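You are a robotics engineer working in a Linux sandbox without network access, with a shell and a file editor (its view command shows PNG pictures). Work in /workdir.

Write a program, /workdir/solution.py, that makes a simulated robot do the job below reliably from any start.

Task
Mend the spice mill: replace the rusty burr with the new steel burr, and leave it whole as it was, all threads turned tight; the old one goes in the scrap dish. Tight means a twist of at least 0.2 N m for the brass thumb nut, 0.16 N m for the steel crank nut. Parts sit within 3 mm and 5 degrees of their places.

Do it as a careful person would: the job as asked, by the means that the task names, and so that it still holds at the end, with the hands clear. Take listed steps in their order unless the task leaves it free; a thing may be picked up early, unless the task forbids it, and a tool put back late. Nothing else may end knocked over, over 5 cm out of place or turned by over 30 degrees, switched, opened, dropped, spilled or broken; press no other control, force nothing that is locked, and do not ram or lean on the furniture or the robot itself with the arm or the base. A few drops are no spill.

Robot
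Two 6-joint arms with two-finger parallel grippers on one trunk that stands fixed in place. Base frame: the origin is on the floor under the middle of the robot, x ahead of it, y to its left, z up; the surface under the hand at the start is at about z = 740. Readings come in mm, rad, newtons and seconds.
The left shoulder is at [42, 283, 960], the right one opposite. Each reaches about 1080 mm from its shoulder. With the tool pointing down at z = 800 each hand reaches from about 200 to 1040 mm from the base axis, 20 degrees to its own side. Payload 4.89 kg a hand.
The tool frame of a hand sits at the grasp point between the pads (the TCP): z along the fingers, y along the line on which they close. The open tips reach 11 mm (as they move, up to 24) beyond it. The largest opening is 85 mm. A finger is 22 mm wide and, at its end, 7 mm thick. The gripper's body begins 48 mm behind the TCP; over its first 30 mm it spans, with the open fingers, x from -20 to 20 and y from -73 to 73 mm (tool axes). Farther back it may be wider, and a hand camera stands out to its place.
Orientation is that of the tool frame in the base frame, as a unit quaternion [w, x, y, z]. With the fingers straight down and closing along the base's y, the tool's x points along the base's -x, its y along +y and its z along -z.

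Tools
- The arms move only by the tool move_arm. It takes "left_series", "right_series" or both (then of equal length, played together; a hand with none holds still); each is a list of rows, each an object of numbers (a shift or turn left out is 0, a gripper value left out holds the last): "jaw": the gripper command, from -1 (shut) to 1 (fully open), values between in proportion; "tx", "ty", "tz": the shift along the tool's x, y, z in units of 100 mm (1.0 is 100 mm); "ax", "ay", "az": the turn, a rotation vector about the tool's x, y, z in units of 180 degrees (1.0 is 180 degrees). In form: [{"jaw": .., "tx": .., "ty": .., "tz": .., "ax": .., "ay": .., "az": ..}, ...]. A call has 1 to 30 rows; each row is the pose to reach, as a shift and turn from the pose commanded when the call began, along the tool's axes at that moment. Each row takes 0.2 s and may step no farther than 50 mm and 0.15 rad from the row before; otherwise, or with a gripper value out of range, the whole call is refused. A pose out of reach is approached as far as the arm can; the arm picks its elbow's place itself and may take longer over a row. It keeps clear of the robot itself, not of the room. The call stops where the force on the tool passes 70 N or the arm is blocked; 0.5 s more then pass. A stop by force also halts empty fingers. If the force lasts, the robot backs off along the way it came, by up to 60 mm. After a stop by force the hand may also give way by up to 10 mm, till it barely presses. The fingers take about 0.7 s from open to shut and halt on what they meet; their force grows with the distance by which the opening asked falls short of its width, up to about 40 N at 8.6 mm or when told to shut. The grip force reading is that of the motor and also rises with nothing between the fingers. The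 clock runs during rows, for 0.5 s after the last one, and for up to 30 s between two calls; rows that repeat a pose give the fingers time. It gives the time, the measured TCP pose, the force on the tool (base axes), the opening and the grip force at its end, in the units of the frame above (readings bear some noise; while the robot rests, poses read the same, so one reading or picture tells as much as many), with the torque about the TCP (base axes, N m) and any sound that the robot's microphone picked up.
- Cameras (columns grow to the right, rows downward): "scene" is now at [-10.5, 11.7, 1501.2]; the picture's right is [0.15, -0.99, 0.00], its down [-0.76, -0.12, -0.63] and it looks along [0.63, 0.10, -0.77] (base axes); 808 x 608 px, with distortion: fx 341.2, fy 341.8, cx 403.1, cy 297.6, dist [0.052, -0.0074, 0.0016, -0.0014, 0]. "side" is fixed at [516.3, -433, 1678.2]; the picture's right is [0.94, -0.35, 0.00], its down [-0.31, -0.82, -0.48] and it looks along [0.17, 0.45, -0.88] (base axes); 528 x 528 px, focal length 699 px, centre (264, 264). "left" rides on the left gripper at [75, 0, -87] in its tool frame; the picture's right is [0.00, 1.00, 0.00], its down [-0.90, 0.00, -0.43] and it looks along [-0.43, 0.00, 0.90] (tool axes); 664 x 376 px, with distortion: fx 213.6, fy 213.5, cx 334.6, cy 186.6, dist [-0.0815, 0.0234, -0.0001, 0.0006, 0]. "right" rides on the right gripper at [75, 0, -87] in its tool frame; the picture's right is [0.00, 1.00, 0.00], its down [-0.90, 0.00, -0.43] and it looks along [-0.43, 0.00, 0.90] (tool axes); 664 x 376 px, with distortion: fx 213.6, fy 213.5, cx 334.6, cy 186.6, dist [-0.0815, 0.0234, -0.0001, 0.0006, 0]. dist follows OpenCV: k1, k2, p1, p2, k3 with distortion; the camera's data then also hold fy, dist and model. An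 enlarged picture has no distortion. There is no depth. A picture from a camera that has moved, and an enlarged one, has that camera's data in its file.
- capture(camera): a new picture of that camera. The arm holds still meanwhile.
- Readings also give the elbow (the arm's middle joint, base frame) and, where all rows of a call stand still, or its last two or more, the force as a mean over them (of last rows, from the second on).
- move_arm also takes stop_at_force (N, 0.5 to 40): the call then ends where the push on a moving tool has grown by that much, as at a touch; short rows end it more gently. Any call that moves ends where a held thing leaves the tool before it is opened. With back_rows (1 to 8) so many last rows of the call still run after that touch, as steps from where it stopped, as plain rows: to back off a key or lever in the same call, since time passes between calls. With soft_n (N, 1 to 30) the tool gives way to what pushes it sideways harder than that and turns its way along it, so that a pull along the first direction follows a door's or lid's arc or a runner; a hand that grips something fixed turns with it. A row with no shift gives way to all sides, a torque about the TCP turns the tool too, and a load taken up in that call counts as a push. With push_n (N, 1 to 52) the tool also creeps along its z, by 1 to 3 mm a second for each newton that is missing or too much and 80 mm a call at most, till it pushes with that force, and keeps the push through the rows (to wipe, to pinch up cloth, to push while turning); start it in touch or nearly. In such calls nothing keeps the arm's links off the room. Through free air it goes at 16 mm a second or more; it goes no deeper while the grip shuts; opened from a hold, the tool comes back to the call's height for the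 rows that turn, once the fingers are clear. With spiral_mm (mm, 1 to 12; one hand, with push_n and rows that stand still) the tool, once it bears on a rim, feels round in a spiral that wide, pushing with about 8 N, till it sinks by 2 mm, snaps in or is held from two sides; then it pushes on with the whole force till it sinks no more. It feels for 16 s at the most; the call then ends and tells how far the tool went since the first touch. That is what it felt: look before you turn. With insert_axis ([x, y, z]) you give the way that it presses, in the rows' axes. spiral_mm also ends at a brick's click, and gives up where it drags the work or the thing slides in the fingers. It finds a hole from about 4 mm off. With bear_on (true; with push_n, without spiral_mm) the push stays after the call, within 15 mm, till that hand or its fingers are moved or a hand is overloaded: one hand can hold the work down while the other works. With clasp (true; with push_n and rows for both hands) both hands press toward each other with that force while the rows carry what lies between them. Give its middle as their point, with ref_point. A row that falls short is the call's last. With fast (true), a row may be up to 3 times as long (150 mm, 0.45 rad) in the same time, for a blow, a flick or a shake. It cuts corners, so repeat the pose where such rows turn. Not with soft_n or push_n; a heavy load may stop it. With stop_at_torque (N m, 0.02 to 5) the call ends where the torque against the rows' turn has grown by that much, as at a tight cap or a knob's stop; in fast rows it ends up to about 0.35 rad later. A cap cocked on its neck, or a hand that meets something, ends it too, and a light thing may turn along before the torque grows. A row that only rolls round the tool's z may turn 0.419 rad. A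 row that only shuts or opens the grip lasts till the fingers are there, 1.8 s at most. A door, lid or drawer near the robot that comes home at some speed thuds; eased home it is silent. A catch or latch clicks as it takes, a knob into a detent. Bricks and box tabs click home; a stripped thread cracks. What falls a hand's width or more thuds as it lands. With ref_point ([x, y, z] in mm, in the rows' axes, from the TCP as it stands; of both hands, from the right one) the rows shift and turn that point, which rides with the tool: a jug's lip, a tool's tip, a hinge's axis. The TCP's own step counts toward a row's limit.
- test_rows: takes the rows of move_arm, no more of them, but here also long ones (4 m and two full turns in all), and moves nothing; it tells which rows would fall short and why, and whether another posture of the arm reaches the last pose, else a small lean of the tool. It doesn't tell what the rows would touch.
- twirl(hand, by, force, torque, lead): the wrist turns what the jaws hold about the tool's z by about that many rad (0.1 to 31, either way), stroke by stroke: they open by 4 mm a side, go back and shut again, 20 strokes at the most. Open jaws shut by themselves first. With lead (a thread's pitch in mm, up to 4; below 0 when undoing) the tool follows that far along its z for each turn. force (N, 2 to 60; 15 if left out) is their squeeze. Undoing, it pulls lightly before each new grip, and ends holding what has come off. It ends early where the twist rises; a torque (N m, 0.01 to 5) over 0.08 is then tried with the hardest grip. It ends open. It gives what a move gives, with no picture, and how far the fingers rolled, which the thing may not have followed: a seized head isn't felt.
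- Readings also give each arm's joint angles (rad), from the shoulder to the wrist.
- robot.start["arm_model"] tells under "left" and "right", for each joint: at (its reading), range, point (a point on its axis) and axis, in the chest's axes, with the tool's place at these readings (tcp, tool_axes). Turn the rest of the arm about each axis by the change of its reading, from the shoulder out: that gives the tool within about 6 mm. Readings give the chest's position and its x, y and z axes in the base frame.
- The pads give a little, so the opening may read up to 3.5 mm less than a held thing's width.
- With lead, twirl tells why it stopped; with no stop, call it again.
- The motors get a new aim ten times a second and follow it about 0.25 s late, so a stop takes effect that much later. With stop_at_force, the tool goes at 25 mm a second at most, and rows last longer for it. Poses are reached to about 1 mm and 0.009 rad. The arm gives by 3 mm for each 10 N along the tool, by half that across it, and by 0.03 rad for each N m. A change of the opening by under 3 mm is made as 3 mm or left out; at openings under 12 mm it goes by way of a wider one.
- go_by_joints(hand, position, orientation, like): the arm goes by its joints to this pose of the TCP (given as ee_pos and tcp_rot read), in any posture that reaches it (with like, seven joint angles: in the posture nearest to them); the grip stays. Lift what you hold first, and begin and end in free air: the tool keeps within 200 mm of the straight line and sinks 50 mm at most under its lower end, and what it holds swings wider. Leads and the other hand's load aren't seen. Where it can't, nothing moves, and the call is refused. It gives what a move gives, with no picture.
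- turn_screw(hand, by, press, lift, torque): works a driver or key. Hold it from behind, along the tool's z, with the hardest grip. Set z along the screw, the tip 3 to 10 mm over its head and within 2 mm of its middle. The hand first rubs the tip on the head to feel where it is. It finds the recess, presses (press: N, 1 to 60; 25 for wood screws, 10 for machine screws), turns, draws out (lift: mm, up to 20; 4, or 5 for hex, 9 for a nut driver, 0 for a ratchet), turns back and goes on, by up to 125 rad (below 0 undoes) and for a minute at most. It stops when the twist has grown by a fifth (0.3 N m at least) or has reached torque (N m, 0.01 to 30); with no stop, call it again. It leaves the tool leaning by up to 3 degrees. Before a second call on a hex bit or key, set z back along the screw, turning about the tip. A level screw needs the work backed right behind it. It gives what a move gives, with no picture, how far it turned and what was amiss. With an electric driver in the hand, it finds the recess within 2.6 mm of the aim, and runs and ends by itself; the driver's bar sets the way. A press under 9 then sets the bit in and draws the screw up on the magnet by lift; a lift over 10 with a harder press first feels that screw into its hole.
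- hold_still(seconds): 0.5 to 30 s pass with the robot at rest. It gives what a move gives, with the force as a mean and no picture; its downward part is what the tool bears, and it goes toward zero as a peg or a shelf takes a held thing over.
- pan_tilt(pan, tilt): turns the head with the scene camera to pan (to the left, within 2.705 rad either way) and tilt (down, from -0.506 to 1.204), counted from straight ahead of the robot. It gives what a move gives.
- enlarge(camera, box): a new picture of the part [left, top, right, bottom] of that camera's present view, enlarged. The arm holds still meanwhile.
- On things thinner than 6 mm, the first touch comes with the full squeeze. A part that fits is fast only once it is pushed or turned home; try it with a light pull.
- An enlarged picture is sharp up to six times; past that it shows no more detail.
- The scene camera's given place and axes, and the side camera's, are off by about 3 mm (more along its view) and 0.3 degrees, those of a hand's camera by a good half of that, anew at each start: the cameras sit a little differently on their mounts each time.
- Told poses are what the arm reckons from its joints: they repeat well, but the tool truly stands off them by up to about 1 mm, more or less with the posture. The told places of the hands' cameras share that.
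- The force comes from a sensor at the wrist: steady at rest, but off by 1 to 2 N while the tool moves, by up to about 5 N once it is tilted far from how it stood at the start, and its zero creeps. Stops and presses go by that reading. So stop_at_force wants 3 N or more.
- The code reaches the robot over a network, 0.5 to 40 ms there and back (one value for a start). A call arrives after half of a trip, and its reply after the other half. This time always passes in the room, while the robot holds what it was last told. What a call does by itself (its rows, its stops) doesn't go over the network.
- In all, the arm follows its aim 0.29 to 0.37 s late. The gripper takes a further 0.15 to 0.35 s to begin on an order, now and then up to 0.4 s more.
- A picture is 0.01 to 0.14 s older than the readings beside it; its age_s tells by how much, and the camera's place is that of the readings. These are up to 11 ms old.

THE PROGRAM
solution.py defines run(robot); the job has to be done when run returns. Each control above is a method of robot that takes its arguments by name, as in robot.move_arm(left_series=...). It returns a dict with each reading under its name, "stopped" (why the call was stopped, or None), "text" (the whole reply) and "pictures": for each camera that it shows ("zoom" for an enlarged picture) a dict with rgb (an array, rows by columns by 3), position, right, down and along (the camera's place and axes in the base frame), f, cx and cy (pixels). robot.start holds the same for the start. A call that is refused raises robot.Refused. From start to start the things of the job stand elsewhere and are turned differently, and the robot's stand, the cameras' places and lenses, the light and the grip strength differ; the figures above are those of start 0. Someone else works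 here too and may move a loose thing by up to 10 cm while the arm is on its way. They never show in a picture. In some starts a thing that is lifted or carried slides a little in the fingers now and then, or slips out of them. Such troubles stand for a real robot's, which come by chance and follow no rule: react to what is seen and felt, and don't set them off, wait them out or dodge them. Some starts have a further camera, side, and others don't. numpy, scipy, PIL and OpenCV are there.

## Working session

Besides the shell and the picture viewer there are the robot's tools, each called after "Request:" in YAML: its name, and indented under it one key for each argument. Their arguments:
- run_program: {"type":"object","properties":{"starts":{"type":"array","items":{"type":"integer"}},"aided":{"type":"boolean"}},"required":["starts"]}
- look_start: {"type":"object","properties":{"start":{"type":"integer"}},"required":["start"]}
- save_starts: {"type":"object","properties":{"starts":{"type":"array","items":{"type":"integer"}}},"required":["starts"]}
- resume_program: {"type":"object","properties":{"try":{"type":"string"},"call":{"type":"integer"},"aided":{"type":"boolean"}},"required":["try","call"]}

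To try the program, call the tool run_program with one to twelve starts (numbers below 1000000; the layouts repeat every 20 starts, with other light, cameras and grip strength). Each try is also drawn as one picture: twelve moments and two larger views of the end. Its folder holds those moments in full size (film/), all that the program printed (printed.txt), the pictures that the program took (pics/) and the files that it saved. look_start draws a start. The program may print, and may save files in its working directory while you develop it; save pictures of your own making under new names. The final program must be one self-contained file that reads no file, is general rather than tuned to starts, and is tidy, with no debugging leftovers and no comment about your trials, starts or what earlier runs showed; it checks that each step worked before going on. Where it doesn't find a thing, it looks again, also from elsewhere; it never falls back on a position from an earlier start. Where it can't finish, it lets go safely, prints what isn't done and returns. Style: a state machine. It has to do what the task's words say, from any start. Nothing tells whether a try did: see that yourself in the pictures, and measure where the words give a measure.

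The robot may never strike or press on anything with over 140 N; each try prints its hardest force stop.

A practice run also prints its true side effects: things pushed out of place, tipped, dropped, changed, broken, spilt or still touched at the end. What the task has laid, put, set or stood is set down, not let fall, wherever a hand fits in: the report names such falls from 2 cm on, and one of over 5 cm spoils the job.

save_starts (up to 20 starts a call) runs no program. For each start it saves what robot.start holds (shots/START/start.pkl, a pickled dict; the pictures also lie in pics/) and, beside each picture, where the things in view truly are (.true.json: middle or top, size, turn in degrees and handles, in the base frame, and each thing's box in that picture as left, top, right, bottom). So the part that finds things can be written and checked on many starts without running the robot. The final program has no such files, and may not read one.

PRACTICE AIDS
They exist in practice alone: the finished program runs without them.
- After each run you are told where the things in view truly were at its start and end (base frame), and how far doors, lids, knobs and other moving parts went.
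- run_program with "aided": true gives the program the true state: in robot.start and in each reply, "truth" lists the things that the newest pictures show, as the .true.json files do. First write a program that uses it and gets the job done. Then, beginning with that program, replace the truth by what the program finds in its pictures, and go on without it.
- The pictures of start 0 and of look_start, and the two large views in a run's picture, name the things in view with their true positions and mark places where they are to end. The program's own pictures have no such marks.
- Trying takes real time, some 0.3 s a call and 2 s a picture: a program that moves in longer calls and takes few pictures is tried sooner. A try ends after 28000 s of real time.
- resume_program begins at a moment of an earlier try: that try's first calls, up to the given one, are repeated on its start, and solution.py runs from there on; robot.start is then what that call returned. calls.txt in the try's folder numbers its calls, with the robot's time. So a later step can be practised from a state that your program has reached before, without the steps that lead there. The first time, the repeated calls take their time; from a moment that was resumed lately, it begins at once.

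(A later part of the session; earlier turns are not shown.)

```bash
cd /workdir && cat dev/parts/55_workplace.py
```

```text
# ---------------------------------------------------------------- getting about and finding things

CEILING = TABLE_Z + 330
DOUBTFUL, SURE = 0.43, 0.56     # support of a match


class Workplace:
    """The robot at the table."""

    def __init__(self, robot):
        self.robot = robot
        self.world = World()
        self.arms = Arm(robot, "left"), Arm(robot, "right")

    # Getting about

    def held(self):
        """The solids in the hand, in the tool frame."""
        return [solid for part in self.world.parts if part.in_hand is not None
                for solid in placed(part.solids, part.in_hand)]

    def body(self, tool, opening):
        return self.arm.body(tool, opening) + placed(self.held(), tool)

    def travel(self, goal, opening=None):
        """Takes the hand to the goal, going no higher than the things on the way demand."""
        arm, obstacles = self.arm, self.world.obstacles()
        height = max(arm.aim[2, 3], goal[2, 3])
        while True:
            corners = [arm.lifted(tool, height) for tool in (arm.aim, goal)]
            bodies = (self.body(tool, max(arm.opening, opening or 0))
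                      for tool in [corners[0], *arm.way(*corners, 25.0, 0.25)])
            if height > CEILING or all(lowest(body) > TABLE_Z + 20 and gap(body, obstacles, 14) >= 14
                                       for body in bodies):
                break
            height += 25
        if height - goal[2, 3] > 40:
            arm.move(*corners, opening=opening, brisk=not arm.holding)
            arm.move(goal, step=30.0)
        else:
            arm.move(*corners, goal, opening=opening, brisk=not arm.holding)

    def park(self, arm):
        """Takes an empty hand up and out of the way."""
        rest = arm.rolled([430, arm.outboard * 600, CEILING + 50], 0)
        with suppress(FellShort):
            arm.move(arm.lifted(arm.aim, CEILING), rest, brisk=True)

    def arm_for(self, point):
        """An arm that reaches this point from above, the one in use first."""
        return next((arm for arm in (self.arm, *self.arms) if arm.reaches_down(point)), self.arm)

    def use(self, arm):
        if arm is not self.arm:
            self.park(self.arm)
            self.arm = arm
        if not arm.calibrated and arm.reaches_down(carry(self.world.mill, 300 * UP)):
            self.calibrate()

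    # Taking pictures

    def views_around(self, point, height, zoom, rolls=(-1.4, 0, 1.4)):
        """Pictures of a point from several sides, with the hand about this high over it."""
        arm, views, obstacles = self.arm, [], self.world.obstacles()
        inward, ahead = unit((arm.base - point) * [1, 1, 0]), np.array([1.0, 0, 0])
        shifts = [*np.outer((0, -60, 60, 120, 200), inward), *np.outer((70, 140), ahead)]
        opening = None if arm.holding else 85
        for roll in sorted(rolls, reverse=arm.roll_of(arm.aim) > 0):
            tools = (arm.rolled(point + (height + lift) * UP + shift, roll)
                     for lift in (0, 60, 120) for shift in shifts)
            tool = next((tool for tool in tools if arm.reaches(tool)
                         and gap(self.body(tool, opening or arm.opening), obstacles) > 20), None)
            if tool is not None:
                with suppress(FellShort):
                    self.travel(tool, opening)
                views.append(arm.look(point if zoom > 1 else None, zoom, self.held()))
        return views

    def look_at(self, part, at):
        """A picture of a part and what is around it, from where the hand is."""
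        close = part.radius < 50 and apart(at, self.world.mill) > 110
        return self.arm.look(part.middle(at), 2.5 if close else 1.6, self.held())

    def overviews(self):
        """Sets of pictures of the whole table, the scene camera's first: those at hand, then new ones."""
        robot, pictures = self.robot, self.robot.start["pictures"]
        yield [View(pictures["scene"])] + [View(pictures[arm.side], arm.mount, placed(gripper(85), arm.at))
                                           for arm in self.arms]
        for pan, side, roll in ((0.0, 250, 0.0), (0.3, 420, 1.5), (-0.3, 150, -1.5)):
            views = []
            for arm in self.arms:
                arm.move(arm.lifted(arm.aim, CEILING),
                         arm.rolled([560, arm.outboard * side, CEILING + 70], arm.outboard * roll), opening=85)
                views.append(arm.look())
                self.park(arm)
            robot.pan_tilt(pan=pan, tilt=0.88)
            yield [View(robot.capture(camera="scene")["pictures"]["scene"]), *views]

    # The mill and the things around it

    def read_overview(self, views):
        """Finds what is still unknown of the mill, the leaflet, the table, the dish and the board."""
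        world = self.world
        if world.mill is None:
            bare = world.assembly(world.crank, world.old_burr)
            match = best_of(search(bare, yaws(FLAT, math.pi, 0.13), views, (250, 900, -450, 600), 10))
            if match.support < 0.33:
                return
            world.mill = match.pose
            self.sight_crank(views)
        if world.leaflet is None:
            match = best_of(search(LEAFLET, yaws(FLAT @ pose(yaw=-math.pi / 2), 2.0, 0.07), views,
                                   (550, 1250, -450, 650), 14, world.solids()))
            world.leaflet = match.pose if match.support > 0.33 else None
        world.table = TableMap(views[0], world.mill[:3, 3], world.solids())
        if world.dish is None:
            world.dish = self.search_flat(DISH, views, world.table.area)
        if world.board is None:
            world.board = self.search_flat(BOARD, views, world.table.area)

    def search_flat(self, solids, views, area):
        """Finds the white dish or the blue board by outline and colour. Gives its pose, or None."""
        world = self.world
        others = world.solids(solids)
        inside = np.array([(x, y, 6.0) for x in (-45, -30, 30, 45) for y in (-25, 0, 25)])
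        for match in search(solids, yaws(FLAT, math.pi, 0.15), views, area, 8, others, count=14):
            colour = colour_at(views, carry(match.pose, inside), others)
            if match.support > 0.33 and colour is not None:
                red, _, blue = colour - world.table.wood
                if (red > 0 and blue - red > 0.3) if solids is DISH else (red < -0.3 and blue - red > 0.7):
                    return match.pose
        return None

    def sight_crank(self, views):
        """Finds which way the crank points on the mill, and with it the square of the burr."""
        world, crank = self.world, self.world.crank
        rests = yaws(pose(z=TABLE_Z + crank.seat[2, 3]), math.tau, 0.08)
        match = best_of(fit(CRANK, guess, views, 6, (2, 2, 0.5, 0.01, 0.01, 1), world.solids(crank))
                        for guess in guesses(CRANK, rests, views, around(world.mill, 2), 4))
        for part in (crank, world.old_burr, world.new_burr):
            part.seat = pose(z=part.seat[2, 3], yaw=yaw_of(inverse(world.mill) @ match.pose))
        return match.support > 0.4

    def calibrate(self):
        """Works out how the hand's camera sits on its mount, from pictures all round the mill."""
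        arm, world = self.arm, self.world
        for _ in range(3):
            views = []
            for roll, side, height in ((-2.3, 0, 265), (-0.8, 35, 300), (0.8, -35, 300), (2.3, 0, 265)):
                tool = arm.rolled(carry(world.mill, height * UP), roll) @ pose(y=side)
                if arm.reaches(tool):
                    self.travel(tool, 85)
                    views.append(arm.look(carry(world.mill, 130 * UP), 1.5))
            match = fit(world.assembly(), world.mill, views, 7, mount=arm.mount)
            if match.support > 0.55:
                world.mill, arm.calibrated = match.pose, True
                return views
            arm.mount[:] = np.eye(4)
            self.search_mill()
        raise Impasse("the mill can't be seen clearly")

    def sight_mill(self, views):
        """Updates the mill's pose from pictures, or else searches for it. Tells whether it had stayed put."""
        world = self.world
        match = fit(world.assembly(), world.mill, views, 4)
        if match.support < 0.65:
            match = best_of([match, *(fit(world.assembly(), match.pose, views, reach) for reach in (4, 12))])
        if match.support < 0.45:
            self.search_mill()
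            return False
        stayed = apart(match.pose, world.mill) < 6
        world.mill = match.pose
        return stayed

    def search_mill(self):
        arm, world = self.arm, self.world
        arm.move(arm.lifted(arm.aim, CEILING))
        for radius, rolls in ((130, (-1.2, 1.2)), (300, (-2.4, 0, 2.4))):
            views = self.views_around(world.mill[:3, 3], 370, 1, rolls)
            rests = yaws(FLAT @ rotation(world.mill), math.pi, 0.13)
            match = best_of(search(world.assembly(), rests, views, around(world.mill, radius), 8))
            if match.support > 0.36:
                world.mill = match.pose
                return
        raise Impasse("the mill can't be found")

    def sight_dish(self, view):
        """Updates the dish's pose from a picture, or else searches for it. Tells whether it had stayed put."""
        world, before = self.world, self.world.dish
        match = fit(DISH, before, [view], 10, others=world.solids(DISH))
        if match.support > 0.5:
            world.dish = match.pose
            return apart(match.pose, before) < 12
        for radius, height in ((130, 230), (300, 330)):
            views = self.views_around(before[:3, 3], height, 1, (-1.2, 1.2))
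            found = self.search_flat(DISH, views, around(before, radius))
            if found is not None:
                world.dish = found
                return False
        raise Impasse("the scrap dish can't be found")

    # Loose parts

    def sight_loose(self, part, guess):
        """Looks for a loose part where it should be. Notes its pose, or that it is lost."""
        view = self.look_at(part, guess)
        match = fit(part.solids, guess, [view], 5, STAYED, self.world.solids(part))
        if match.support > (DOUBTFUL if apart(match.pose, guess) < 1.5 else SURE):
            part.pose = match.pose
        else:
            part.lose(guess)

    def is_taken(self, part, at):
        """Whether a known thing stands where the part's core would be; crank and hopper go round the spindle."""
        centre = at @ pose(*part.centre)
        threaded = part.radius > 50 and apart(centre, self.world.mill) < 25
        return not threaded and distance_to(self.world.solids(), centre[None, :3, 3])[0] < 5

    def has_colour(self, part, at, views):
        """Whether the thing at this pose is as red as the part should be."""
        colour = colour_at(views, carry(at, ring(0, 0.3 * part.width, -8, 8).points + part.holds[0].centre))
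        redness = 0 if colour is None else (colour - self.world.table.wood) @ [1, -1, 0]
        return part.redness[0] < redness < part.redness[1]

    def likeliest(self, part, matches, views):
        """The best match that doesn't sink into what bears it; set upright if the pictures bear that out."""
        others = self.world.solids()

        def worth(match):
            points = points_on(placed(part.solids, match.pose))
            sunk = -min(distance_to(others, points).min(), points[:, 2].min() - TABLE_Z, -1)
            return match.merit - 0.08 * min(sunk, 4)

        best = max(matches, key=worth, default=Match(np.eye(4)))
        if tilt_of(best.pose) > 0.2:
            return best
        upright = fit(part.solids, pose(*best.pose[:3, 3], yaw_of(best.pose)), views, 3, LEVEL, others)
        if upright.pose[2, 3] < TABLE_Z + 2.5:
            upright.pose[2, 3] = TABLE_Z
        return upright if upright.support > best.support - 0.04 else best

    def search_part(self, part, views, area, level, height, step):
        """Matches of a part in any attitude up to this height over a level: first of its core, then of its spin."""
        others, matches, cores = self.world.solids(), [], []
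        for view in views:
            view.explain(others)

        def misfit(at):
            return -sum(agreement(placed(part.solids, at), np.zeros((1, 3)), view, step)[0] for view in views)

        rests = [raised(rest, level) for rest in part.attitudes]
        for core in search(part.core, rests, views, area, step, others, FREE, 12, height):
            ends = carry(core.pose, [part.centre - 10 * UP, part.centre + 10 * UP])
            is_new = all(np.abs(ends - other).max() > 2 for other in cores)
            if core.weakest > 0.25 and is_new and not self.is_taken(part, core.pose):
                cores.append(ends)
                for over in (False, True):
                    spins = part.period * spread(part.period, 0.15)
                    at = min((core.pose @ part.turned(spin, over) for spin in spins), key=misfit)
                    matches.append(fit(part.solids, at, views, 1.5 * step, FREE, others))
        return sorted(matches, key=lambda match: -match.merit)

    def examine(self, part, guess):
        """The best match of a part near a guess, in close pictures from several sides."""
        world, middle = self.world, part.middle(guess)
        foot = lowest(placed(part.solids, guess))
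        self.use(self.arm_for(middle + 100 * UP))
        views = self.views_around(middle, middle[2] - foot + 80, 2.2 if part.radius < 50 else 1.5)
        level = max(lowest(placed(part.core, guess)) - 8, TABLE_Z)
        match = self.likeliest(part, [
            fit(part.solids, guess, views, 5, FREE, world.solids()),
            *self.search_part(part, views, around(guess @ pose(*part.centre), 14), level, 18, 2.5)], views)
        on_clutter = distance_to(world.table.clutter, part.middle(match.pose)[None])[0] < 0
        if (self.is_taken(part, match.pose) or not self.has_colour(part, match.pose, views)
                or on_clutter and match.weakest < SURE):
            return Match(guess)
        return match

    def sightings_in(self, part, views, area, level, height):
        """Searches pictures for the part, and examines the likeliest things that they show."""
        examined = []
        for match in self.search_part(part, views, area, level, height, 4 + part.radius / 40):
            middle = part.middle(match.pose)
            if match.weakest > 0.25 and len(examined) < 2 and all(math.dist(middle, other) > 20 for other in examined):
                examined.append(middle)
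                yield self.examine(part, match.pose)

    def sightings_on_mill(self, part):
        """Looks for the part on its own spindle or stud, and then anywhere on the mill."""
        world = self.world
        for _ in range(2):
            views = self.views_around(carry(world.mill, 130 * UP), 160, 1.5, (-2, 0, 2))
            if self.sight_mill(views):
                break
        seat = world.seat_of(part)
        rests = [rest for lift in (0, 6, 12)
                 for rest in yaws(pose(z=seat[2, 3] + lift), part.period, 2 / max(part.radius / 4, 8))]
        yield self.likeliest(part, [fit(part.solids, guess, views, 5, LOOSE, world.solids())
                                    for guess in guesses(part.solids, rests, views, around(seat, 8), 3)], views)
        yield from self.sightings_in(part, views, around(world.mill, 105), TABLE_Z + PLATE_TOP, 90)

    def sightings(self, part):
        """Matches of a lost part, first from where it was last seen and then from all over the table."""
        world = self.world
        last = next(at for at in (part.last_seen, world.board, world.mill) if at is not None)
        if part.last_seen is not None:
            solids = placed(part.solids, last)
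            if apart(last, world.seat_of(part)) > 10 and (lowest(solids) < TABLE_Z + 8 or gap(solids, world.solids()) < 3):
                yield self.examine(part, last)
            if apart(last, world.mill) < 150:
                yield from self.sightings_on_mill(part)
        x0, x1, y0, y1 = world.table.area
        sweep = [pose(x, y) for y in np.arange(y0 + 170, y1, 300) for x in (x0 + 150, x0 + 450)]
        for place in [last, *sorted(sweep, key=lambda place: apart(place, last))]:
            point = np.array([*place[:2, 3], TABLE_Z])
            self.use(self.arm_for(point + 270 * UP))
            yield from self.sightings_in(part, self.views_around(point, 270, 1.5), around(place, 170), TABLE_Z, 20)

    def hunt(self, part):
        """Searches for a lost part until it is seen for sure, and notes where it is."""
        best = Match(np.eye(4))
        for match in self.sightings(part):
            best = best_of([best, match])
            if best.weakest > SURE:
                break
        if best.weakest < DOUBTFUL:
            raise Unavailable(f"the {part.name} can't be found")
        off = inverse(self.world.seat_of(part)) @ best.pose
        fits = part.turns or (off[2, 3] < 3 and abs(wrap(yaw_of(off), part.period)) < 0.15)
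        if fits and apart(off, FLAT) < 3 and tilt_of(off) < 0.15:
            part.on_mill, part.lift = True, float(np.clip(off[2, 3], 0, part.turns))
        else:
            part.pose = best.pose
```

```bash
cd /workdir && cat dev/parts/60_job.py
```

```text
# ---------------------------------------------------------------- the job

class State(Enum):
    SURVEY = auto()
    NEXT_STEP = auto()
    LOCATE = auto()
    APPROACH = auto()
    UNSCREW = auto()
    PICK = auto()
    SET_DOWN = auto()
    FIT_IN = auto()
    ALIGN = auto()
    SCREW_ON = auto()
    UNCOVER = auto()
    RECOVER = auto()
    CHECK = auto()
    GIVE_UP = auto()
    DONE = auto()


class Goal(Enum):
    TABLE = "set aside"
    DISH = "put in the scrap dish"
    MILL = "fitted to the mill"


STROKE = 5.5                    # the wrist's roll in one stroke on a nut
LEAD = PITCH * STROKE / math.tau
NUT_SLACK = 9.0
PATIENCE = 60                   # states that one step may take


class Job(Workplace):
    """A state machine: each state is the method of its name, which returns the next state."""

    def __init__(self, robot):
        super().__init__(robot)
        self.put_off = []           # nuts that have to wait till the hopper is off
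        self.steps = self.plan()
        self.part, self.goal = self.steps[0]
        self.errand = self.goal     # where the part is taken now; the table may be a stop on its way
        self.grasp = None
        self.surveyed = self.checked = False
        self.patience = PATIENCE
        self.trouble = "too many tries"

    def run(self):
        state = State.SURVEY
        while state is not State.DONE:
            self.patience -= 1
            try:
                state = getattr(self, state.name.lower())() if self.patience > 0 else self.give_up()
            except (Setback, self.robot.Refused) as setback:
                print(f"{self.part.name}: {setback}")
                self.trouble = str(setback)
                state = State.UNCOVER if isinstance(setback, Unavailable) else State.RECOVER
            except Exception as impasse:
                self.trouble, state = str(impasse), State.GIVE_UP

    # Planning

    def plan(self):
        """All steps of the job, each a part and its goal."""
        world = self.world
        outer = [world.steel_nut, world.crank, *world.brass_nuts, world.hopper]
        return [*[(part, Goal.TABLE) for part in sorted(outer, key=lambda part: part in self.put_off)],
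                (world.old_burr, Goal.DISH), *[(part, Goal.MILL) for part in (world.new_burr, *reversed(outer))]]

    def survey(self):
        """Finds the mill, the dish, the new burr and all that is in the way."""
        world = self.world
        for views in self.overviews():
            self.read_overview(views)
            if world.dish is not None and world.leaflet is not None:
                break
        if world.dish is None:
            raise Impasse(f"the {'mill' if world.mill is None else 'scrap dish'} can't be found")
        self.park(self.arms[1])
        if not self.sight_crank(self.calibrate()):
            raise Setback("the crank isn't seen on the mill")
        if world.new_burr.lost:
            self.hunt(world.new_burr)
        world.table = TableMap(views[0], world.mill[:3, 3], world.solids())
        self.surveyed = True
        return State.NEXT_STEP

    def is_done(self, part, goal):
        if goal is Goal.TABLE:
            return self.world.on_table(part)
        return part.settled and (part.on_mill if goal is Goal.MILL else self.world.in_dish(part))

    def next_step(self):
        while self.steps and self.is_done(*self.steps[0]):
            self.steps.pop(0)
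            self.patience = PATIENCE
        if not self.steps:
            return State.CHECK
        self.part, self.goal = self.steps[0]
        return State.LOCATE if self.part.lost else State.APPROACH

    def locate(self):
        self.patience -= 5
        self.hunt(self.part)
        return State.NEXT_STEP

    def last_stop(self):
        """A point over the place where the part is to end."""
        world = self.world
        return carry(world.dish, 200 * UP) if self.part is world.old_burr else carry(world.mill, 300 * UP)

    def choose_grasp(self):
        """Sets the arm, the grasp and the errand."""
        world, part = self.world, self.part
        at = world.pose_of(part)
        grip = carry(at, part.grip_z * UP)
        for arm in sorted(self.arms, key=lambda arm: not arm.reaches_down(grip, grip + 150 * UP, self.last_stop())):
            self.errand = self.goal if arm.reaches_down(self.last_stop()) else Goal.TABLE
            if part.on_mill and part.turns and arm.reaches_down(grip):
                tool = arm.rolled(grip, STROKE / 2 if self.goal is Goal.MILL else -STROKE / 2)
                self.grasp = Grasp(inverse(at) @ tool, part.holds[0], resting(part.solids))
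            else:
                self.grasp = grasp_from_above(world, arm, part, self.errand is Goal.MILL)
            if self.grasp is None and not part.on_mill:
                self.errand = Goal.TABLE
                self.grasp = grasp_from_above(world, arm, part, False) or grasp_aslant(world, arm, part)
            if self.grasp is not None:
                self.use(arm)
                return
        raise Unavailable("no hand has room to grasp it")

    def tools_for(self, targets):
        """Tool poses within reach that bring the held part to one of these poses, the least roll first."""
        arm = self.arm
        tools = [target @ inverse(self.part.in_hand) for target in targets]
        return sorted((tool for tool in tools if arm.reaches(tool, raised(tool, 100))),
                      key=lambda tool: abs(arm.roll_of(tool) - 0.5 * arm.roll_of(arm.aim)))

    def knob_inward(self, at):
        """The tool pose that holds the crank by quarter turns from this pose, so that it points over the table."""
        def over_table(tool):
            return self.world.table.to_edge_at(carry(tool @ self.part.in_hand, [(220, 0, 0)]))

        return max(self.tools_for([at @ pose(yaw=quarters * math.pi / 2) for quarters in range(4)]),
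                   key=over_table, default=at @ inverse(self.part.in_hand))

    def place_for(self):
        """The tool pose that sets the held part in the dish or on the table, with room around it."""
        world = self.world
        if self.errand is Goal.DISH:
            places, obstacles = [raised(world.dish, DISH_FLOOR)], world.solids(DISH)
        else:
            arms = [arm for arm in (self.arm, *self.arms) if arm.reaches_down(self.last_stop())]
            places, obstacles = world.free_places(self.part, [self.arm, *arms[:1]]), world.obstacles()
        options = []
        for rank, place in enumerate(islice(places, 30)):
            for k, tool in enumerate(self.tools_for([place @ rest for rest in yaws(self.grasp.rest, math.tau, 0.4)])):
                body = self.body(tool, self.grasp.width + SLACK)
                ends = points_on(placed(self.held(), tool))
                room = min(gap(body, obstacles, 40), world.table.to_edge_at(ends) - 20)
                options.append((room - k - 2 * rank, room, tool))
                if room >= 40:
                    break
            if options and max(room for _, room, _ in options) >= 40:
                break
        options = [option for option in options if option[1] > 12]
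        if not options:
            raise Setback("there is no room to set it down")
        return max(options, key=lambda option: option[0])[2]

    # Taking a part

    def approach(self):
        """Brings the open fingers round the part as it is now seen."""
        world, part = self.world, self.part
        self.choose_grasp()
        on_thread = part.on_mill and part.turns
        self.travel(backed(world.pose_of(part) @ self.grasp.tool, HOVER),
                    self.grasp.width + (NUT_SLACK if on_thread else SLACK))
        if part.on_mill and self.goal is Goal.MILL and not on_thread:
            return State.ALIGN
        if not part.on_mill:
            self.sight_loose(part, part.pose)
        elif not self.sight_mill([self.look_at(part, world.pose_of(part))]):
            return State.APPROACH
        if part.lost:
            return State.LOCATE
        self.reach_down(world.pose_of(part) @ self.grasp.tool)
        if on_thread:
            return State.SCREW_ON if self.goal is Goal.MILL else State.UNSCREW
        return State.PICK

    def reach_down(self, tool):
        arm = self.arm
        arm.move(backed(tool, 35))
        if arm.feel(tool, 6) and np.linalg.norm(arm.at[:3, 3] - tool[:3, 3]) > 3:
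            raise Setback("the fingers touched something on the way down")

    def check_grip(self, margin=3.5):
        if abs(self.arm.opening - self.grasp.width) > margin:
            raise Setback(f"the fingers shut to {self.arm.opening:.0f} mm, not on the part")

    def unscrew(self):
        """Turns the nut stroke by stroke until it follows a light pull."""
        arm, part = self.arm, self.part
        idle = arm.force[2]
        part.settled = False
        if part.lift > 1.5:         # a nut that fell back on its thread jams unless it is first run on a little
            arm.turn(STROKE)
            arm.turn(-STROKE, -LEAD, opening=0)
            part.lift -= LEAD
        for _ in range(15):
            arm.turn(STROKE, LEAD, opening=0)
            self.check_grip()
            part.lift = min(part.lift + LEAD, part.turns)
            if part.lift > part.turns - 1.0:
                before, height = arm.aim, arm.at[2, 3]
                arm.feel(raised(before, 2))
                if arm.at[2, 3] > height + 1 and arm.force[2] > idle - 2.5 and not arm.feel(raised(before, 6)):
                    return self.lift_off(inverse(pointing_down(part.grip_z * UP, 0)))
                arm.move(before)
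            arm.turn(-STROKE, opening=part.width + NUT_SLACK)
        raise Setback("it doesn't come off its thread")

    def pick(self):
        """Shuts the fingers, which bring the part to their middle and square to them."""
        arm, centre = self.arm, self.grasp.hold.centre
        arm.grip(0)
        self.check_grip()
        seen = inverse(arm.at) @ self.world.pose_of(self.part)
        axis = seen[:3, 2]
        squared = twist(carry(seen, centre) * [1, 0, 1], np.cross(axis, unit(axis * [1, 0, 1])))
        before = arm.aim
        if arm.feel(raised(before, 5), 8):
            arm.move(before)
            raise Setback("something holds it down")
        return self.lift_off(squared @ rotation(seen) @ inverse(pose(*centre)))

    def lift_off(self, in_hand):
        part = self.part
        part.lose(None)
        part.in_hand, self.arm.holding = in_hand, self.grasp.width
        self.draw_up()
        return State.FIT_IN if self.errand is Goal.MILL else State.SET_DOWN

    def draw_up(self):
        """Raises the held part clear of what it stood on."""
        arm, part = self.arm, self.part
        at = arm.at @ part.in_hand
        off_peg = apart(at, self.world.seat_of(part))
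        if part is self.world.crank and off_peg < 4 and tilt_of(at) < 0.1:
            arm.move(self.knob_inward(at))
        rise = TABLE_Z + part.peg_top + 16 - lowest(placed(part.solids, at)) if off_peg < 20 else 0
        arm.move(raised(arm.aim, max(rise, 25)), step=20.0)

    def sight_held(self, view):
        """Updates how the part sits in the hand from a picture. Tells whether it has slid."""
        arm, part, before = self.arm, self.part, self.part.in_hand
        view.screens = placed(gripper(arm.opening), arm.at)

        def match_from(in_hand, play):
            return fit(part.solids, arm.at @ in_hand, [view], 4, play, axes=arm.at[:3, :3])

        match = match_from(before, SLID if part.turns and tilt_of(arm.at @ DOWN) < 0.2 else SWUNG)
        if match.support < 0.52:
            centre, down = carry(before, self.grasp.hold.centre), -arm.at[2, :3] * [1, 0, 1]
            other = best_of(match_from(pose(*centre + slide * down, pitch=swing) @ pose(*-centre) @ before, SWUNG)
                            for slide in (0, 5, 10) for swing in (0, 0.15, -0.15, 0.4, -0.4, 0.8, -0.8))
            match = other if other.support > match.support + 0.08 else match
        if match.support > 0.4:
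            part.in_hand = inverse(arm.at) @ match.pose
        view.screens = placed([*gripper(arm.opening), *self.held()], arm.at)
        change = inverse(before) @ part.in_hand
        return np.linalg.norm(change[:3, 3]) > 4 or tilt_of(change) > 0.08

    # Putting it down

    def let_go(self, back=HOVER):
        self.part.in_hand = None
        self.arm.grip(self.grasp.width + 12)
        self.arm.move(backed(self.arm.aim, back))

    def set_down(self):
        """Lowers the held part by feel onto the table or into the dish."""
        arm, world, part = self.arm, self.world, self.part
        level = TABLE_Z + DISH_FLOOR * (self.errand is Goal.DISH)
        tool = self.place_for()
        self.travel(raised(tool, 45))
        view = arm.look(part.middle(arm.at @ part.in_hand), 1.3, self.held())
        if self.sight_held(view) or self.errand is Goal.DISH and not self.sight_dish(view):
            return State.SET_DOWN
        if not arm.feel(raised(tool, -12)):
            raise Setback("it didn't touch down")
        if lowest(self.body(arm.at, arm.opening)) > level + 5:
            self.sight_held(self.look_at(part, arm.at @ part.in_hand))
        at = arm.at @ part.in_hand
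        if lowest(self.body(arm.at, arm.opening)) > level + 7:
            world.table.avoid(part.middle(at))
            raise Setback("something is in the way where it should stand")
        part.lose(at)
        self.let_go()
        standing = pose(*at[:2, 3], level, yaw_of(at))
        if tilt_of(at) < 0.6:
            part.settled = True
            self.sight_loose(part, standing)
        elif part.turns and tilt_of(at) > 2.9:
            self.sight_loose(part, standing @ part.turned(over=True))
        return State.NEXT_STEP

    def fit_in(self):
        """Lines the held part up over its seat and lowers it in by feel."""
        arm, world, part = self.arm, self.world, self.part
        seat = world.seat_of(part, part.turns * PITCH)
        tools = self.tools_for([seat @ pose(yaw=turn) for turn in seat_turns(part)])
        if not tools or tilt_of(tools[0] @ DOWN) > 0.2:
            raise Setback("it can't be brought to its seat in this grasp")
        tool = self.knob_inward(seat) if part is world.crank else tools[0]
        turn = inverse(seat) @ tool @ part.in_hand
        over = TABLE_Z + part.peg_top - seat[2, 3]
        self.travel(raised(tool, over + 22))
        view = arm.look(carry(seat, 0.8 * over * UP), 1.6, self.held())
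        slid = self.sight_held(view)
        if not self.sight_mill([view]) or slid:
            return State.FIT_IN
        seat = world.seat_of(part, part.turns * PITCH) @ turn
        arm.move(raised(seat @ inverse(part.in_hand), over + 6))
        self.lower_in(seat)
        if part is world.crank:
            arm.move(raised(arm.at @ part.in_hand @ inverse(part.in_hand @ turn), 1.5))
        part.on_mill, part.lift = True, part.turns * PITCH
        if part.turns:
            part.in_hand = None
            return State.SCREW_ON
        self.let_go(max(HOVER, TABLE_Z + SPINDLE_TOP + 35 - arm.at[2, 3]))
        return State.ALIGN

    def lower_in(self, seat):
        arm, part = self.arm, self.part

        def short():
            return (arm.at @ part.in_hand)[2, 3] - seat[2, 3]

        for attempt in range(7):
            arm.feel(raised(arm.aim, -max(short(), 0) - 5))
            if short() > 2.2:
                self.sight_held(self.look_at(part, arm.at @ part.in_hand))
            if short() < -4:
                if part.turns:              # a nut that is upside down slides over its thread
                    part.in_hand, self.grasp.rest = part.in_hand @ part.turned(over=True), resting(part.solids, -UP)
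                raise Setback("it went past its seat")
            if short() < (3.5 if attempt else 2.2):
                return
            if part.turns or attempt % 2 == 0:
                arm.spiral(4)
            else:
                arm.wiggle(0.04 * (attempt + 1))
        raise Setback(f"it stays {short():.0f} mm over its seat")

    def seen_off_seat(self, part, views):
        """How the part stands relative to its seat in these pictures; None if it isn't seen there."""
        seat = self.world.seat_of(part)
        turns = np.array([0, -2, 2, -4, 4]) * (0.08 if part.radius < 50 else 0.03) if part.period else [0]
        match = best_of(fit(part.solids, seat @ pose(yaw=turn), views, 2.5, ON_PEG, self.world.solids(part))
                        for turn in turns)
        off = inverse(seat) @ match.pose
        return off if match.support > 0.4 and off[2, 3] < 3.5 else None

    def align(self):
        """Checks that the part is down on its seat, and turns it the way that it was."""
        arm, world, part = self.arm, self.world, self.part
        for last_look in (False, False, True):
            views = [self.look_at(part, world.seat_of(part))]
            if not self.sight_mill(views):
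                return State.APPROACH
            if part is world.new_burr:
                views.append(arm.look(carry(world.seat_of(part), 70 * UP), 5))
            off = self.seen_off_seat(part, views)
            if off is None:
                raise Setback("it isn't down on its seat")
            if last_look or abs(yaw_of(off)) < (0.03 if part is world.new_burr else 0.06):
                break
            hover = arm.aim
            self.reach_down(pointing_down(carry(world.seat_of(part), part.grip_z * UP), yaw_of(hover @ DOWN)))
            arm.turn(-yaw_of(off), opening=0, rate=0.04, stop_at_torque=0.1)
            arm.grip(part.width + 12)
            arm.move(hover)
        part.settled = True
        return State.NEXT_STEP

    def screw_on(self):
        """Runs the nut down its thread with a light grip, and tightens it."""
        arm, world, part = self.arm, self.world, self.part
        loose, snug = part.width + NUT_SLACK, part.width - 4
        arm.grip(loose)
        arm.move(arm.rolled(carry(world.pose_of(part), part.grip_z * UP), STROKE / 2), brisk=True)
        arm.grip(snug)
        self.check_grip(2.3)
        for stroke in range(15):
            rolled_from = arm.roll_of(arm.aim)
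            if stroke == 0:
                met = arm.turn(-STROKE, push_n=3, stop_at_torque=0.1)
            else:
                met = arm.turn(-STROKE, -LEAD * (part.lift > -1), snug, stop_at_torque=0.08)
            self.check_grip(2.3)
            part.lift -= PITCH * (rolled_from - arm.roll_of(arm.at)) / math.tau
            if met and self.tighten():
                break
            arm.turn(STROKE / 2 - arm.roll_of(arm.aim), opening=loose)
        else:
            self.steps.insert(0, (part, Goal.TABLE))
            raise Setback("it doesn't get tight")
        if part.lift > 2.5:
            self.steps.insert(0, (part, Goal.TABLE))
            raise Setback("it binds before its seat")
        part.lift, part.settled = 0.0, True
        arm.move(backed(arm.aim, HOVER))
        return State.NEXT_STEP

    def tighten(self):
        """Turns the nut with the hardest grip. Tells whether it twice bore more than the twist asked."""
        arm, part, borne = self.arm, self.part, 0
        arm.turn(1.9 - arm.roll_of(arm.aim), opening=part.width + NUT_SLACK)
        for margin in (0.1, 0.1, 0.04, 0.04):
            borne += bool(arm.turn(-1.0, opening=0, rate=0.06, stop_at_torque=part.torque + margin))
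            arm.grip(part.width + NUT_SLACK)
            if borne == 2:
                return True
        return False

    # Trouble and the end

    def uncover(self):
        """A fallen nut may lie in or under the hopper, so the mill is taken apart first."""
        part = self.part
        if part.turns and not part.on_mill and self.world.hopper.on_mill and part not in self.put_off:
            self.put_off.append(part)
            self.steps, self.patience = self.plan(), PATIENCE
            return State.NEXT_STEP
        self.patience -= PATIENCE // 4
        return State.RECOVER

    def recover(self):
        """Sets a held part aside for a new grasp; else frees the hand and looks for the part anew."""
        arm, part = self.arm, self.part
        if arm.holding:
            self.errand = Goal.TABLE
            self.draw_up()
            return State.SET_DOWN
        if not self.surveyed:
            return State.SURVEY
        if not part.lost:
            part.lose(self.world.pose_of(part) if part.in_hand is None else arm.at @ part.in_hand)
        arm.grip(max(arm.opening, (self.grasp.width if self.grasp else 0) + NUT_SLACK))
        if arm.at[2, 3] < CEILING:
            with suppress(FellShort):
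                arm.move(backed(arm.aim, HOVER))
        return State.NEXT_STEP

    def check(self):
        """Looks the mill and the dish over. A nut or the old burr that isn't in place is seen to once more."""
        world = self.world
        for _ in range(2):
            views = self.views_around(carry(world.mill, 140 * UP), 150, 1.5, (-1.8, 0, 1.8))
            if self.sight_mill(views):
                break
        amiss = [(part, Goal.MILL) for part in world.parts if part.on_mill and part is not world.new_burr
                 and self.seen_off_seat(part, views) is None]
        if not self.scrap_is_in_dish():
            amiss.append((world.old_burr, Goal.DISH))
        self.steps = amiss
        if amiss and not self.checked and all(part.turns or goal is Goal.DISH for part, goal in amiss):
            self.checked = True
            for part, goal in amiss:
                part.lose(world.seat_of(part) if goal is Goal.MILL else world.dish)
            return State.NEXT_STEP
        if amiss:
            raise Impasse("not all parts are seen in their places")
        self.park(self.arm)
        print("The mill is mended.")
        return State.DONE

    def scrap_is_in_dish(self):
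        world, scrap = self.world, self.world.old_burr
        self.use(self.arm_for(carry(world.dish, 200 * UP)))
        views = self.views_around(world.dish[:3, 3], 170, 1.5, (0,))
        match = fit(scrap.solids, scrap.pose, views, 6, ON_TABLE, world.solids(scrap))
        return match.support > 0.42

    def give_up(self):
        """Puts down what the hand holds, takes the hand away and tells what is left to do."""
        arm = self.arm
        self.errand = Goal.TABLE
        for _ in range(3):
            with suppress(Exception):
                if arm.holding:
                    self.draw_up()
                    self.set_down()
        with suppress(Exception):
            if arm.holding:
                arm.feel(raised(arm.aim, TABLE_Z - arm.aim[2, 3]))
        with suppress(Exception):
            arm.grip(max(arm.opening, 40))
            self.park(arm)
        print(f"Stopped: {self.trouble}")
        for part, goal in self.steps:
            print(f"Not done: {part.name} {goal.value}")
        return State.DONE


def run(robot):
    Job(robot).run()
```

```bash
cd /workdir && cat dev/t26.py && cat dev/debug_tail.py && nproc && cat dev/drops.sh
```

```text
exec(open('/workdir/dev/lib.py').read())
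S=pickle.load(open('dev/set%s.pkl'%(sys.argv[3] if len(sys.argv)>3 else '020'),'rb')); names=sys.argv[2].split(',')
for i,(run,state,c,tilt,trips) in enumerate(S):
    if i%2!=int(sys.argv[1]): continue
    d=dbg(run); job=job_at(run,state); part=job.part; w=job.world; part.lose(None); job.use=lambda a: None
    if not any(part.name.startswith(n) for n in names): continue
    onmill=c[2]>835
    ok=lambda m: np.linalg.norm(carry(m.pose,part.middle(np.eye(4)))-c)<7 and abs(math.degrees(tilt_of(m.pose))-tilt)<15
    tag=lambda m: '%s%.2f'%('*' if ok(m) else 'o' if np.linalg.norm(part.middle(m.pose)-c)<20 else '',m.weakest)
    for p in trips:
        at=d['looks'][p[0]][1]; vs=[view_of(run,n,d) for n in p]
        if at[2,3]<990 or sum(v.shows(v.pixels(c)) for v in vs)<2: continue
        mill_view=abs(at[2,3]-1030)<5 and apart(at,w.mill)<70
        if onmill!=mill_view or (not onmill and np.abs(at[:2,3]-c[:2]).max()>170): continue
        t=time.time()
        ms=job.search_part(part,vs,*((around(w.mill,105),TABLE_Z+102,90) if onmill else (around(at,170),TABLE_Z,20)),4+part.radius/40)
        s='%d %s %s %d %s t%d %.0fs '%(i,run[-2:],part.name[:9],p[0],'M' if onmill else 'T',tilt,time.time()-t)+' '.join(tag(m) for m in ms[:4])
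        ps=[q for q in trips if d['looks'][q[0]][1][2,3]<c[2]+150 and np.linalg.norm(d['looks'][q[0]][1][:2,3]-c[:2])<70]
        g=[m for m in ms if tag(m)[0] in '*o']
        if ps and g:
            t=time.time(); job.views_around=lambda *a,**k:[view_of(run,n,d) for n in ps[-1]]
            s+='  => '+tag(job.examine(part,g[0].pose))+' %.0fs'%(time.time()-t)
        print(s,flush=True); break


# ======================= DEBUG TAIL (development only)
import time as _time, pickle as _pickle, traceback as _tb, sys as _sys
np.set_printoptions(suppress=True, linewidth=220, precision=2)
_clock = [0.0]; _n = [0]
import builtins as _b
_out = open('debug.txt', 'w')
def print(*a, **k):
    _b.print(*a, file=_out, flush=True)
    if not str(a[0]).startswith(('   ', '==', 'mount')): _b.print('#%d' % _n[0], *[str(x)[:160] for x in a])
def _show(T): return 'None' if T is None else '(%.1f %.1f %.1f y%.1f t%.1f)' % (*T[:3, 3], math.degrees(yaw_of(T)), math.degrees(tilt_of(T)))
def _name(solids):
    for k in ('MILL','BURR','HOPPER','CRANK','STEEL_NUT','BRASS_NUT','DISH','BOARD','LEAFLET'):
        if solids[0][0] is globals()[k][0][0]: return k
_depth = [0]; _log = []
_fit0, _search0 = fit, search
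def fit(solids, start, views, *a, **k):
    m = _fit0(solids, start, views, *a, **k)
    if not _depth[0]:
        d = m.pose[:3, 3] - start[:3, 3]
        print('   fit', _name(solids), _show(m.pose), 'sup %.2f/%.2f' % (m.support, m.weakest), 'd', d, 'dyaw %.1f' % math.degrees(wrap(yaw_of(m.pose) - yaw_of(start))), 'pics', [getattr(v, 'n', -1) for v in views])
        _log.append((_name(solids), start, m.pose, m.support, [getattr(v, 'n', -1) for v in views], [v.mount.copy() for v in views]))
    return m
def search(solids, rests, views, *a, **k):
    _depth[0] += 1; t = _time.process_time()
    try: ms = _search0(solids, rests, views, *a, **k)
    finally: _depth[0] -= 1
    if not _depth[0]: print('   search', _name(solids), '%.0fs' % (_time.process_time() - t), ['%s %.2f/%.2f' % (_show(m.pose), m.support, m.weakest) for m in ms[:3]], 'pics', [getattr(v, 'n', -1) for v in views])
    return ms
_look0, _play0 = Arm.look, Arm.play
def _look(self, *a, **k):
    v = _look0(self, *a, **k); v.n = _n[0]; _looks[_n[0]] = (self.side, self.at.copy(), self.opening); return v
_is0 = Workplace.has_colour
def _is(self, part, at, views):
    r = _is0(self, part, at, views)
    c = colour_at(views, carry(at, ring(0, 0.3 * part.width, -8, 8).points + part.holds[0].centre))
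    if 'burr' in part.name: print('   colour', part.name, _show(at), None if c is None else c - self.world.table.wood, r)
    return r
Workplace.has_colour = _is
_sp0 = Workplace.search_part
def _sp(self, part, views, *a):
    _depth[0] += 2; t = _time.process_time()
    try: ms = _sp0(self, part, views, *a)
    finally: _depth[0] -= 2
    print('   search_part', '%.0fs' % (_time.process_time() - t), ['%s %.2f/%.2f' % (_show(m.pose), m.support, m.weakest) for m in ms[:3]], 'pics', [getattr(v, 'n', -1) for v in views])
    return ms
Workplace.search_part = _sp
_ex0 = Workplace.examine
def _ex(self, part, guess):
    m = _ex0(self, part, guess); print('   examined', _show(guess), '->', _show(m.pose), '%.2f/%.2f' % (m.support, m.weakest)); return m
Workplace.examine = _ex
_cg0 = Job.choose_grasp
def _cg(self):
    _cg0(self); g = self.grasp; t = self.world.pose_of(self.part) @ g.tool
    print('   grasp', self.arm.side, self.errand.name, _show(t @ DOWN), 'w', g.width, 'rest tilt %.0f' % math.degrees(tilt_of(g.rest)), 'place lean %.0f' % math.degrees(tilt_of(g.rest @ g.tool @ DOWN)))
Job.choose_grasp = _cg
_sh0 = Job.sight_held
def _sh(self, view):
    b = self.part.in_hand; _depth[0] += 1
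    try: r = _sh0(self, view)
    finally: _depth[0] -= 1
    a = self.part.in_hand; c = a @ inverse(b)
    v = View.__new__(View); vars(v).update(vars(view)); v.screens = placed(gripper(self.arm.opening), self.arm.at)
    sup = _fit0(self.part.solids, self.arm.at @ a, [v], 1, (0.05,) * 3 + (0.001,) * 3).support
    print('   held', self.part.name, 'd', a[:3, 3] - b[:3, 3], 'turn', np.degrees(turn_of(c)), 'sup %.2f' % sup, 'pic', view.n, 'SLID' if r else '')
    return r
Job.sight_held = _sh
_looks = {}
_DROP = None; _rng = [None]; _left = [None]
_TRUE = {'steel crank nut': 'steel crank nut', 'brass thumb nut': 'brass thumb nut', 'crank': 'mill crank', 'hopper': 'copper hopper', 'rusty burr': 'rusty burr', 'steel burr': 'steel burr'}
_told = set()
_lo0 = Job.lift_off
def _lo(self, in_hand):
    _left[0] = None
    if _DROP:
        r = _rng[0]; on = apart(self.arm.at, self.world.mill) < 110
        key = (self.part.name, on)
        if r.random() < _DROP.get(self.part.name, _DROP['*']) * (1 if on else _DROP['table']) * (0.3 if key in _told else 1):
            _left[0] = r.uniform(15, 110) if r.random() < _DROP['early'] else r.uniform(110, 520); _told.add(key)
    return _lo0(self, in_hand)
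Job.lift_off = _lo
_hu0 = Workplace.hunt
def _hu(self, part):
    _seen.clear(); _seek[0] = _TRUE[part.name]; t = _clock[0]
    try: return _hu0(self, part)
    finally:
        _seek[0] = None
        print('   HUNT', part.name, '%.0fs' % (_clock[0] - t), 'on mill' if part.on_mill else _show(part.pose), 'middle', None if part.lost else part.middle(self.world.pose_of(part)).round(), 'mill', self.world.mill[:2, 3].round(), 'TRUE', list(_seen))
Workplace.hunt = _hu
_seen = {}; _seek = [None]
def _play(self, rows, end=None, **o):
    if self.holding and _left[0] is not None and not o and 'tx' in rows[0]:
        P = np.array([[0, 0, 0]] + [[r['tx'], r['ty'], r['tz']] for r in rows]) * 100; L = np.cumsum(np.linalg.norm(np.diff(P, axis=0), axis=1))
        if L[-1] > _left[0]:
            k = int(np.argmax(L > _left[0])); _left[0] = None; w = self.holding; self.holding = 0.0
            rows = [dict(r) for r in (rows + [rows[-1]] * 3)[:k + 3]]
            for r in rows[k:]: r['jaw'] = jaw_for(w + 7)
            _play0(self, rows); self.aim = self.at; _play0(self, [{'jaw': -1}])
            print('   DROP after %.0f mm' % L[k], _show(self.at @ DOWN), 'op', self.opening)
            raise Slipped('forced drop')
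        _left[0] -= L[-1]
    try: return _play0(self, rows, end, **o)
    finally:
        if o and 'fast' not in o or end is None or _last[0]['stopped'] or 'tx' not in rows[-1]:
            print('   #%d %.0fs %s' % (_n[0], _clock[0], self.side[0]), 'rows', len(rows), {k[:11]: v for k, v in o.items()} or '', _show(self.at @ DOWN), 'w %.2f' % self.roll_of(self.at), 'F', self.force, 'Tz %.2f' % self.torque[2], 'op', self.opening, (_last[0]['stopped'] or '')[11:75])
Arm.look, Arm.play = _look, _play
_last = [None]
class _Robot:
    def __init__(s, r): s._r = r; s.start = r.start; s.Refused = r.Refused
    def __getattr__(s, k):
        f = getattr(s._r, k)
        def g(**kw):
            _n[0] += 1
            o = f(**kw)
            if _seek[0] and o.get('truth'):
                for t in (o['truth']['things'] if isinstance(o['truth'], dict) else o['truth']):
                    if t['name'] == _seek[0]: _seen[(*[int(x) for x in t['centre']], 'y%d t%d' % (t['yaw'], t['tilt']))] = 1
            if 'clock' in o:
                _clock[0] = o['clock']; _last[0] = o
                for l in o['text'].split('\n'):
                    if any(w in l for w in ('sound', 'thud', 'click', 'crack', 'heard')): print('   SOUND', l[:200])
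            return o
        return g
_job = [None]
for _s in State:
    if hasattr(Job, _s.name.lower()):
        def _w(f, s):
            def g(self):
                print('== %s %s #%d %.0fs cpu %.0f' % (s.name, self.part.name, _n[0], _clock[0], _time.process_time()))
                _snap(self, s)
                if s.name in _STOP: return State.DONE
                try: return f(self)
                except (Setback, Impasse, self.robot.Refused): raise
                except Exception: print('CRASH', _tb.format_exc()[-150:]); _out.write(_tb.format_exc()); raise
            return g
        setattr(Job, _s.name.lower(), _w(getattr(Job, _s.name.lower()), _s))
_states = {}
def _snap(job, s):
    w = job.world
    _states[_n[0], s.name] = _pickle.dumps(dict(
        parts=[dict(seat=p.seat, on_mill=p.on_mill, pose=p.pose, in_hand=p.in_hand, settled=p.settled, lift=p.lift, last_seen=p.last_seen) for p in w.parts], grasp=job.grasp and (job.grasp.tool, vars(job.grasp.hold), job.grasp.rest), errand=job.errand.name,
        world=dict(mill=w.mill, dish=w.dish, board=w.board, leaflet=w.leaflet),
        arms=[dict(mount=a.mount, calibrated=a.calibrated, aim=a.aim, holding=a.holding) for a in job.arms], arm=job.arms.index(job.arm),
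        steps=[(w.parts.index(p), g.name) for p, g in job.steps], part=w.parts.index(job.part), goal=job.goal.name,
        extra={k: v for k, v in vars(job).items() if isinstance(v, (np.ndarray, bool, int, float, str))}))
_STOP = (); _RESUME = None
def run(robot):
    r = _Robot(robot); t = _time.time(); first = None
    if _RESUME:
        d = _pickle.load(open('/workdir/runs/%s/debug.pkl' % _RESUME[0], 'rb'))
        r.start = {**d['start'], **{k: v for k, v in robot.start.items() if k not in ('pictures', 'arm_model')}}
        if 'left_ee_pos' not in robot.start: r.start.update({k: v for k, v in robot.hold_still(seconds=0.5).items() if k != 'pictures'}); _n[0] += 1
    job = Job(r); w = job.world
    if _DROP: _rng[0] = np.random.default_rng([int(r.start['pictures']['scene']['rgb'].sum()), _DROP['seed']])
    if _RESUME:
        st = _pickle.loads(d['states'][_RESUME[1], _RESUME[2]]); _n[0] += _RESUME[1]
        for p, v in zip(w.parts, st['parts']): vars(p).update(v)
        vars(w).update(st['world']); w.table = TableMap.__new__(TableMap); vars(w.table).update(d['table']); w.table.clutter = shape(*[Block(*zip(l, h)) for l, h in w.table.clutter])
        for a, v in zip(job.arms, st['arms']): vars(a).update(v)
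        job.arm = job.arms[st['arm']]; job.steps = [(w.parts[i], Goal[g]) for i, g in st['steps']]
        job.part, job.goal = w.parts[st['part']], Goal[st['goal']]; vars(job).update(st['extra']); job.grasp = st['grasp'] and Grasp(st['grasp'][0], Hold(**st['grasp'][1]), st['grasp'][2]); job.errand = Goal[st['errand']]
        job.survey = lambda: State[_RESUME[3] if len(_RESUME) > 3 else _RESUME[2]]
    try: job.run()
    except Exception: print('CRASH', ); _b.print(_tb.format_exc()[-900:]); _out.write(_tb.format_exc())
    print('mount', [(a.mount[:3, 3], turn_of(a.mount) * 1000) for a in job.arms])
    print('END real %.0fs sim %.0fs' % (_time.time() - t, _clock[0]))
    start = {k: v for k, v in r.start.items() if k != 'truth'}
    _pickle.dump(dict(log=_log, looks=_looks, states=_states, table={**vars(w.table), 'clutter': [(b.low, b.high) for b, _ in w.table.clutter]} if w.table else None, start=start), open('debug.pkl', 'wb'))
2
#!/bin/bash
for f in /workdir/runs/$1_*/debug.txt; do echo "--- $(basename $(dirname $f))"; awk '/^== /{match($0,/#[0-9]+/); n=substr($0,RSTART)} /DROP|HUNT/{split(n,a," "); print a[1], $0} /^[a-zA-Z]/ && !/forced|^Not done|^mount|^END/{print "   !", $0}' $f | tail -n +2 | sed 's/   */ /g; s/brass thumb/brass/; s/steel crank/steel/; s/\. / /g; s/\.\]/]/g' | awk '/DROP/{d=$4" "$8; next} {print (d?"drop "d" ":"") $0; d=""}' | cut -c1-${2:-210}; done
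```

```bash
cd /workdir && (timeout 560 python3 dev/t26.py 0 cr,st,br,ho,ru 024 > /tmp/a0.txt 2>&1 & timeout 560 python3 dev/t26.py 1 cr,st,br,ho,ru 024 > /tmp/a1.txt 2>&1; wait); cat /tmp/a0.txt /tmp/a1.txt | sort -n | cut -c1-120
```

```text
0 t0 crank 70 T t0 15s *0.78 *0.78 0.65 0.64  => *0.82 15s
1 t0 brass thu 136 M t0 22s 
2 t0 brass thu 150 M t0 40s *0.79 *0.78 o0.68 o0.60
3 t0 hopper 195 M t0 53s 0.27 0.26 0.23 0.23
4 t0 rusty bur 227 M t0 39s 0.20 0.14
5 t1 crank 70 T t0 19s *0.81 *0.81 0.66 0.66  => *0.84 16s
6 t1 brass thu 108 M t0 34s o0.48 o0.42
7 t1 rusty bur 207 T t97 55s *0.42 *0.40 *0.39 *0.26  => *0.58 6s
8 t1 rusty bur 230 T t97 52s *0.40 *0.40 *0.36 *0.35  => *0.57 8s
9 t1 rusty bur 253 T t97 45s *0.41 *0.35 *0.23 0.20  => *0.57 7s
10 t1 rusty bur 276 T t97 42s *0.39 *0.38 *0.36 o0.31  => *0.58 7s
11 t1 rusty bur 299 T t97 44s *0.41 *0.37 *0.36 o0.32  => *0.57 6s
12 t1 rusty bur 322 T t97 50s *0.40 *0.40 *0.36 *0.34  => *0.56 5s
13 t1 rusty bur 345 T t97 39s *0.41 o0.35 *0.35 *0.31  => *0.58 5s
14 10 steel cra 53 T t90 23s o0.45 0.40 o0.44 o0.35  => *0.59 4s
15 10 crank 84 M t26 18s *0.73 *0.73 0.63 0.63  => *0.68 11s
16 10 hopper 324 M t0 65s 0.27 0.25 o0.24 0.23
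17 10 rusty bur 496 M t0 70s 0.13 0.11
18 12 steel cra 53 M t108 28s 0.35 0.29
19 12 crank 291 T t167 16s *0.68 *0.68 *0.68 0.55  => *0.65 21s
20 12 brass thu 330 M t11 26s *0.77 *0.73 o0.57 o0.55  => *0.74 8s
21 12 steel cra 398 M t108 25s o0.48 *0.42 o0.41 o0.40  => *0.35 6s
22 12 steel cra 414 M t108 31s o0.45 o0.43 o0.40 o0.30  => o0.00 4s
23 12 steel cra 612 M t108 23s o0.37 o0.34  => o0.00 5s
24 12 steel cra 830 M t108 23s o0.42 *0.43 *0.43 o0.42  => *0.73 5s
25 13 steel cra 66 T t180 16s o0.71 *0.69 0.36 o0.36  => *0.64 5s
26 13 crank 94 T t164 14s *0.71 0.62 o0.44 o0.44  => *0.76 13s
27 13 brass thu 149 M t0 21s 0.28 0.27
```

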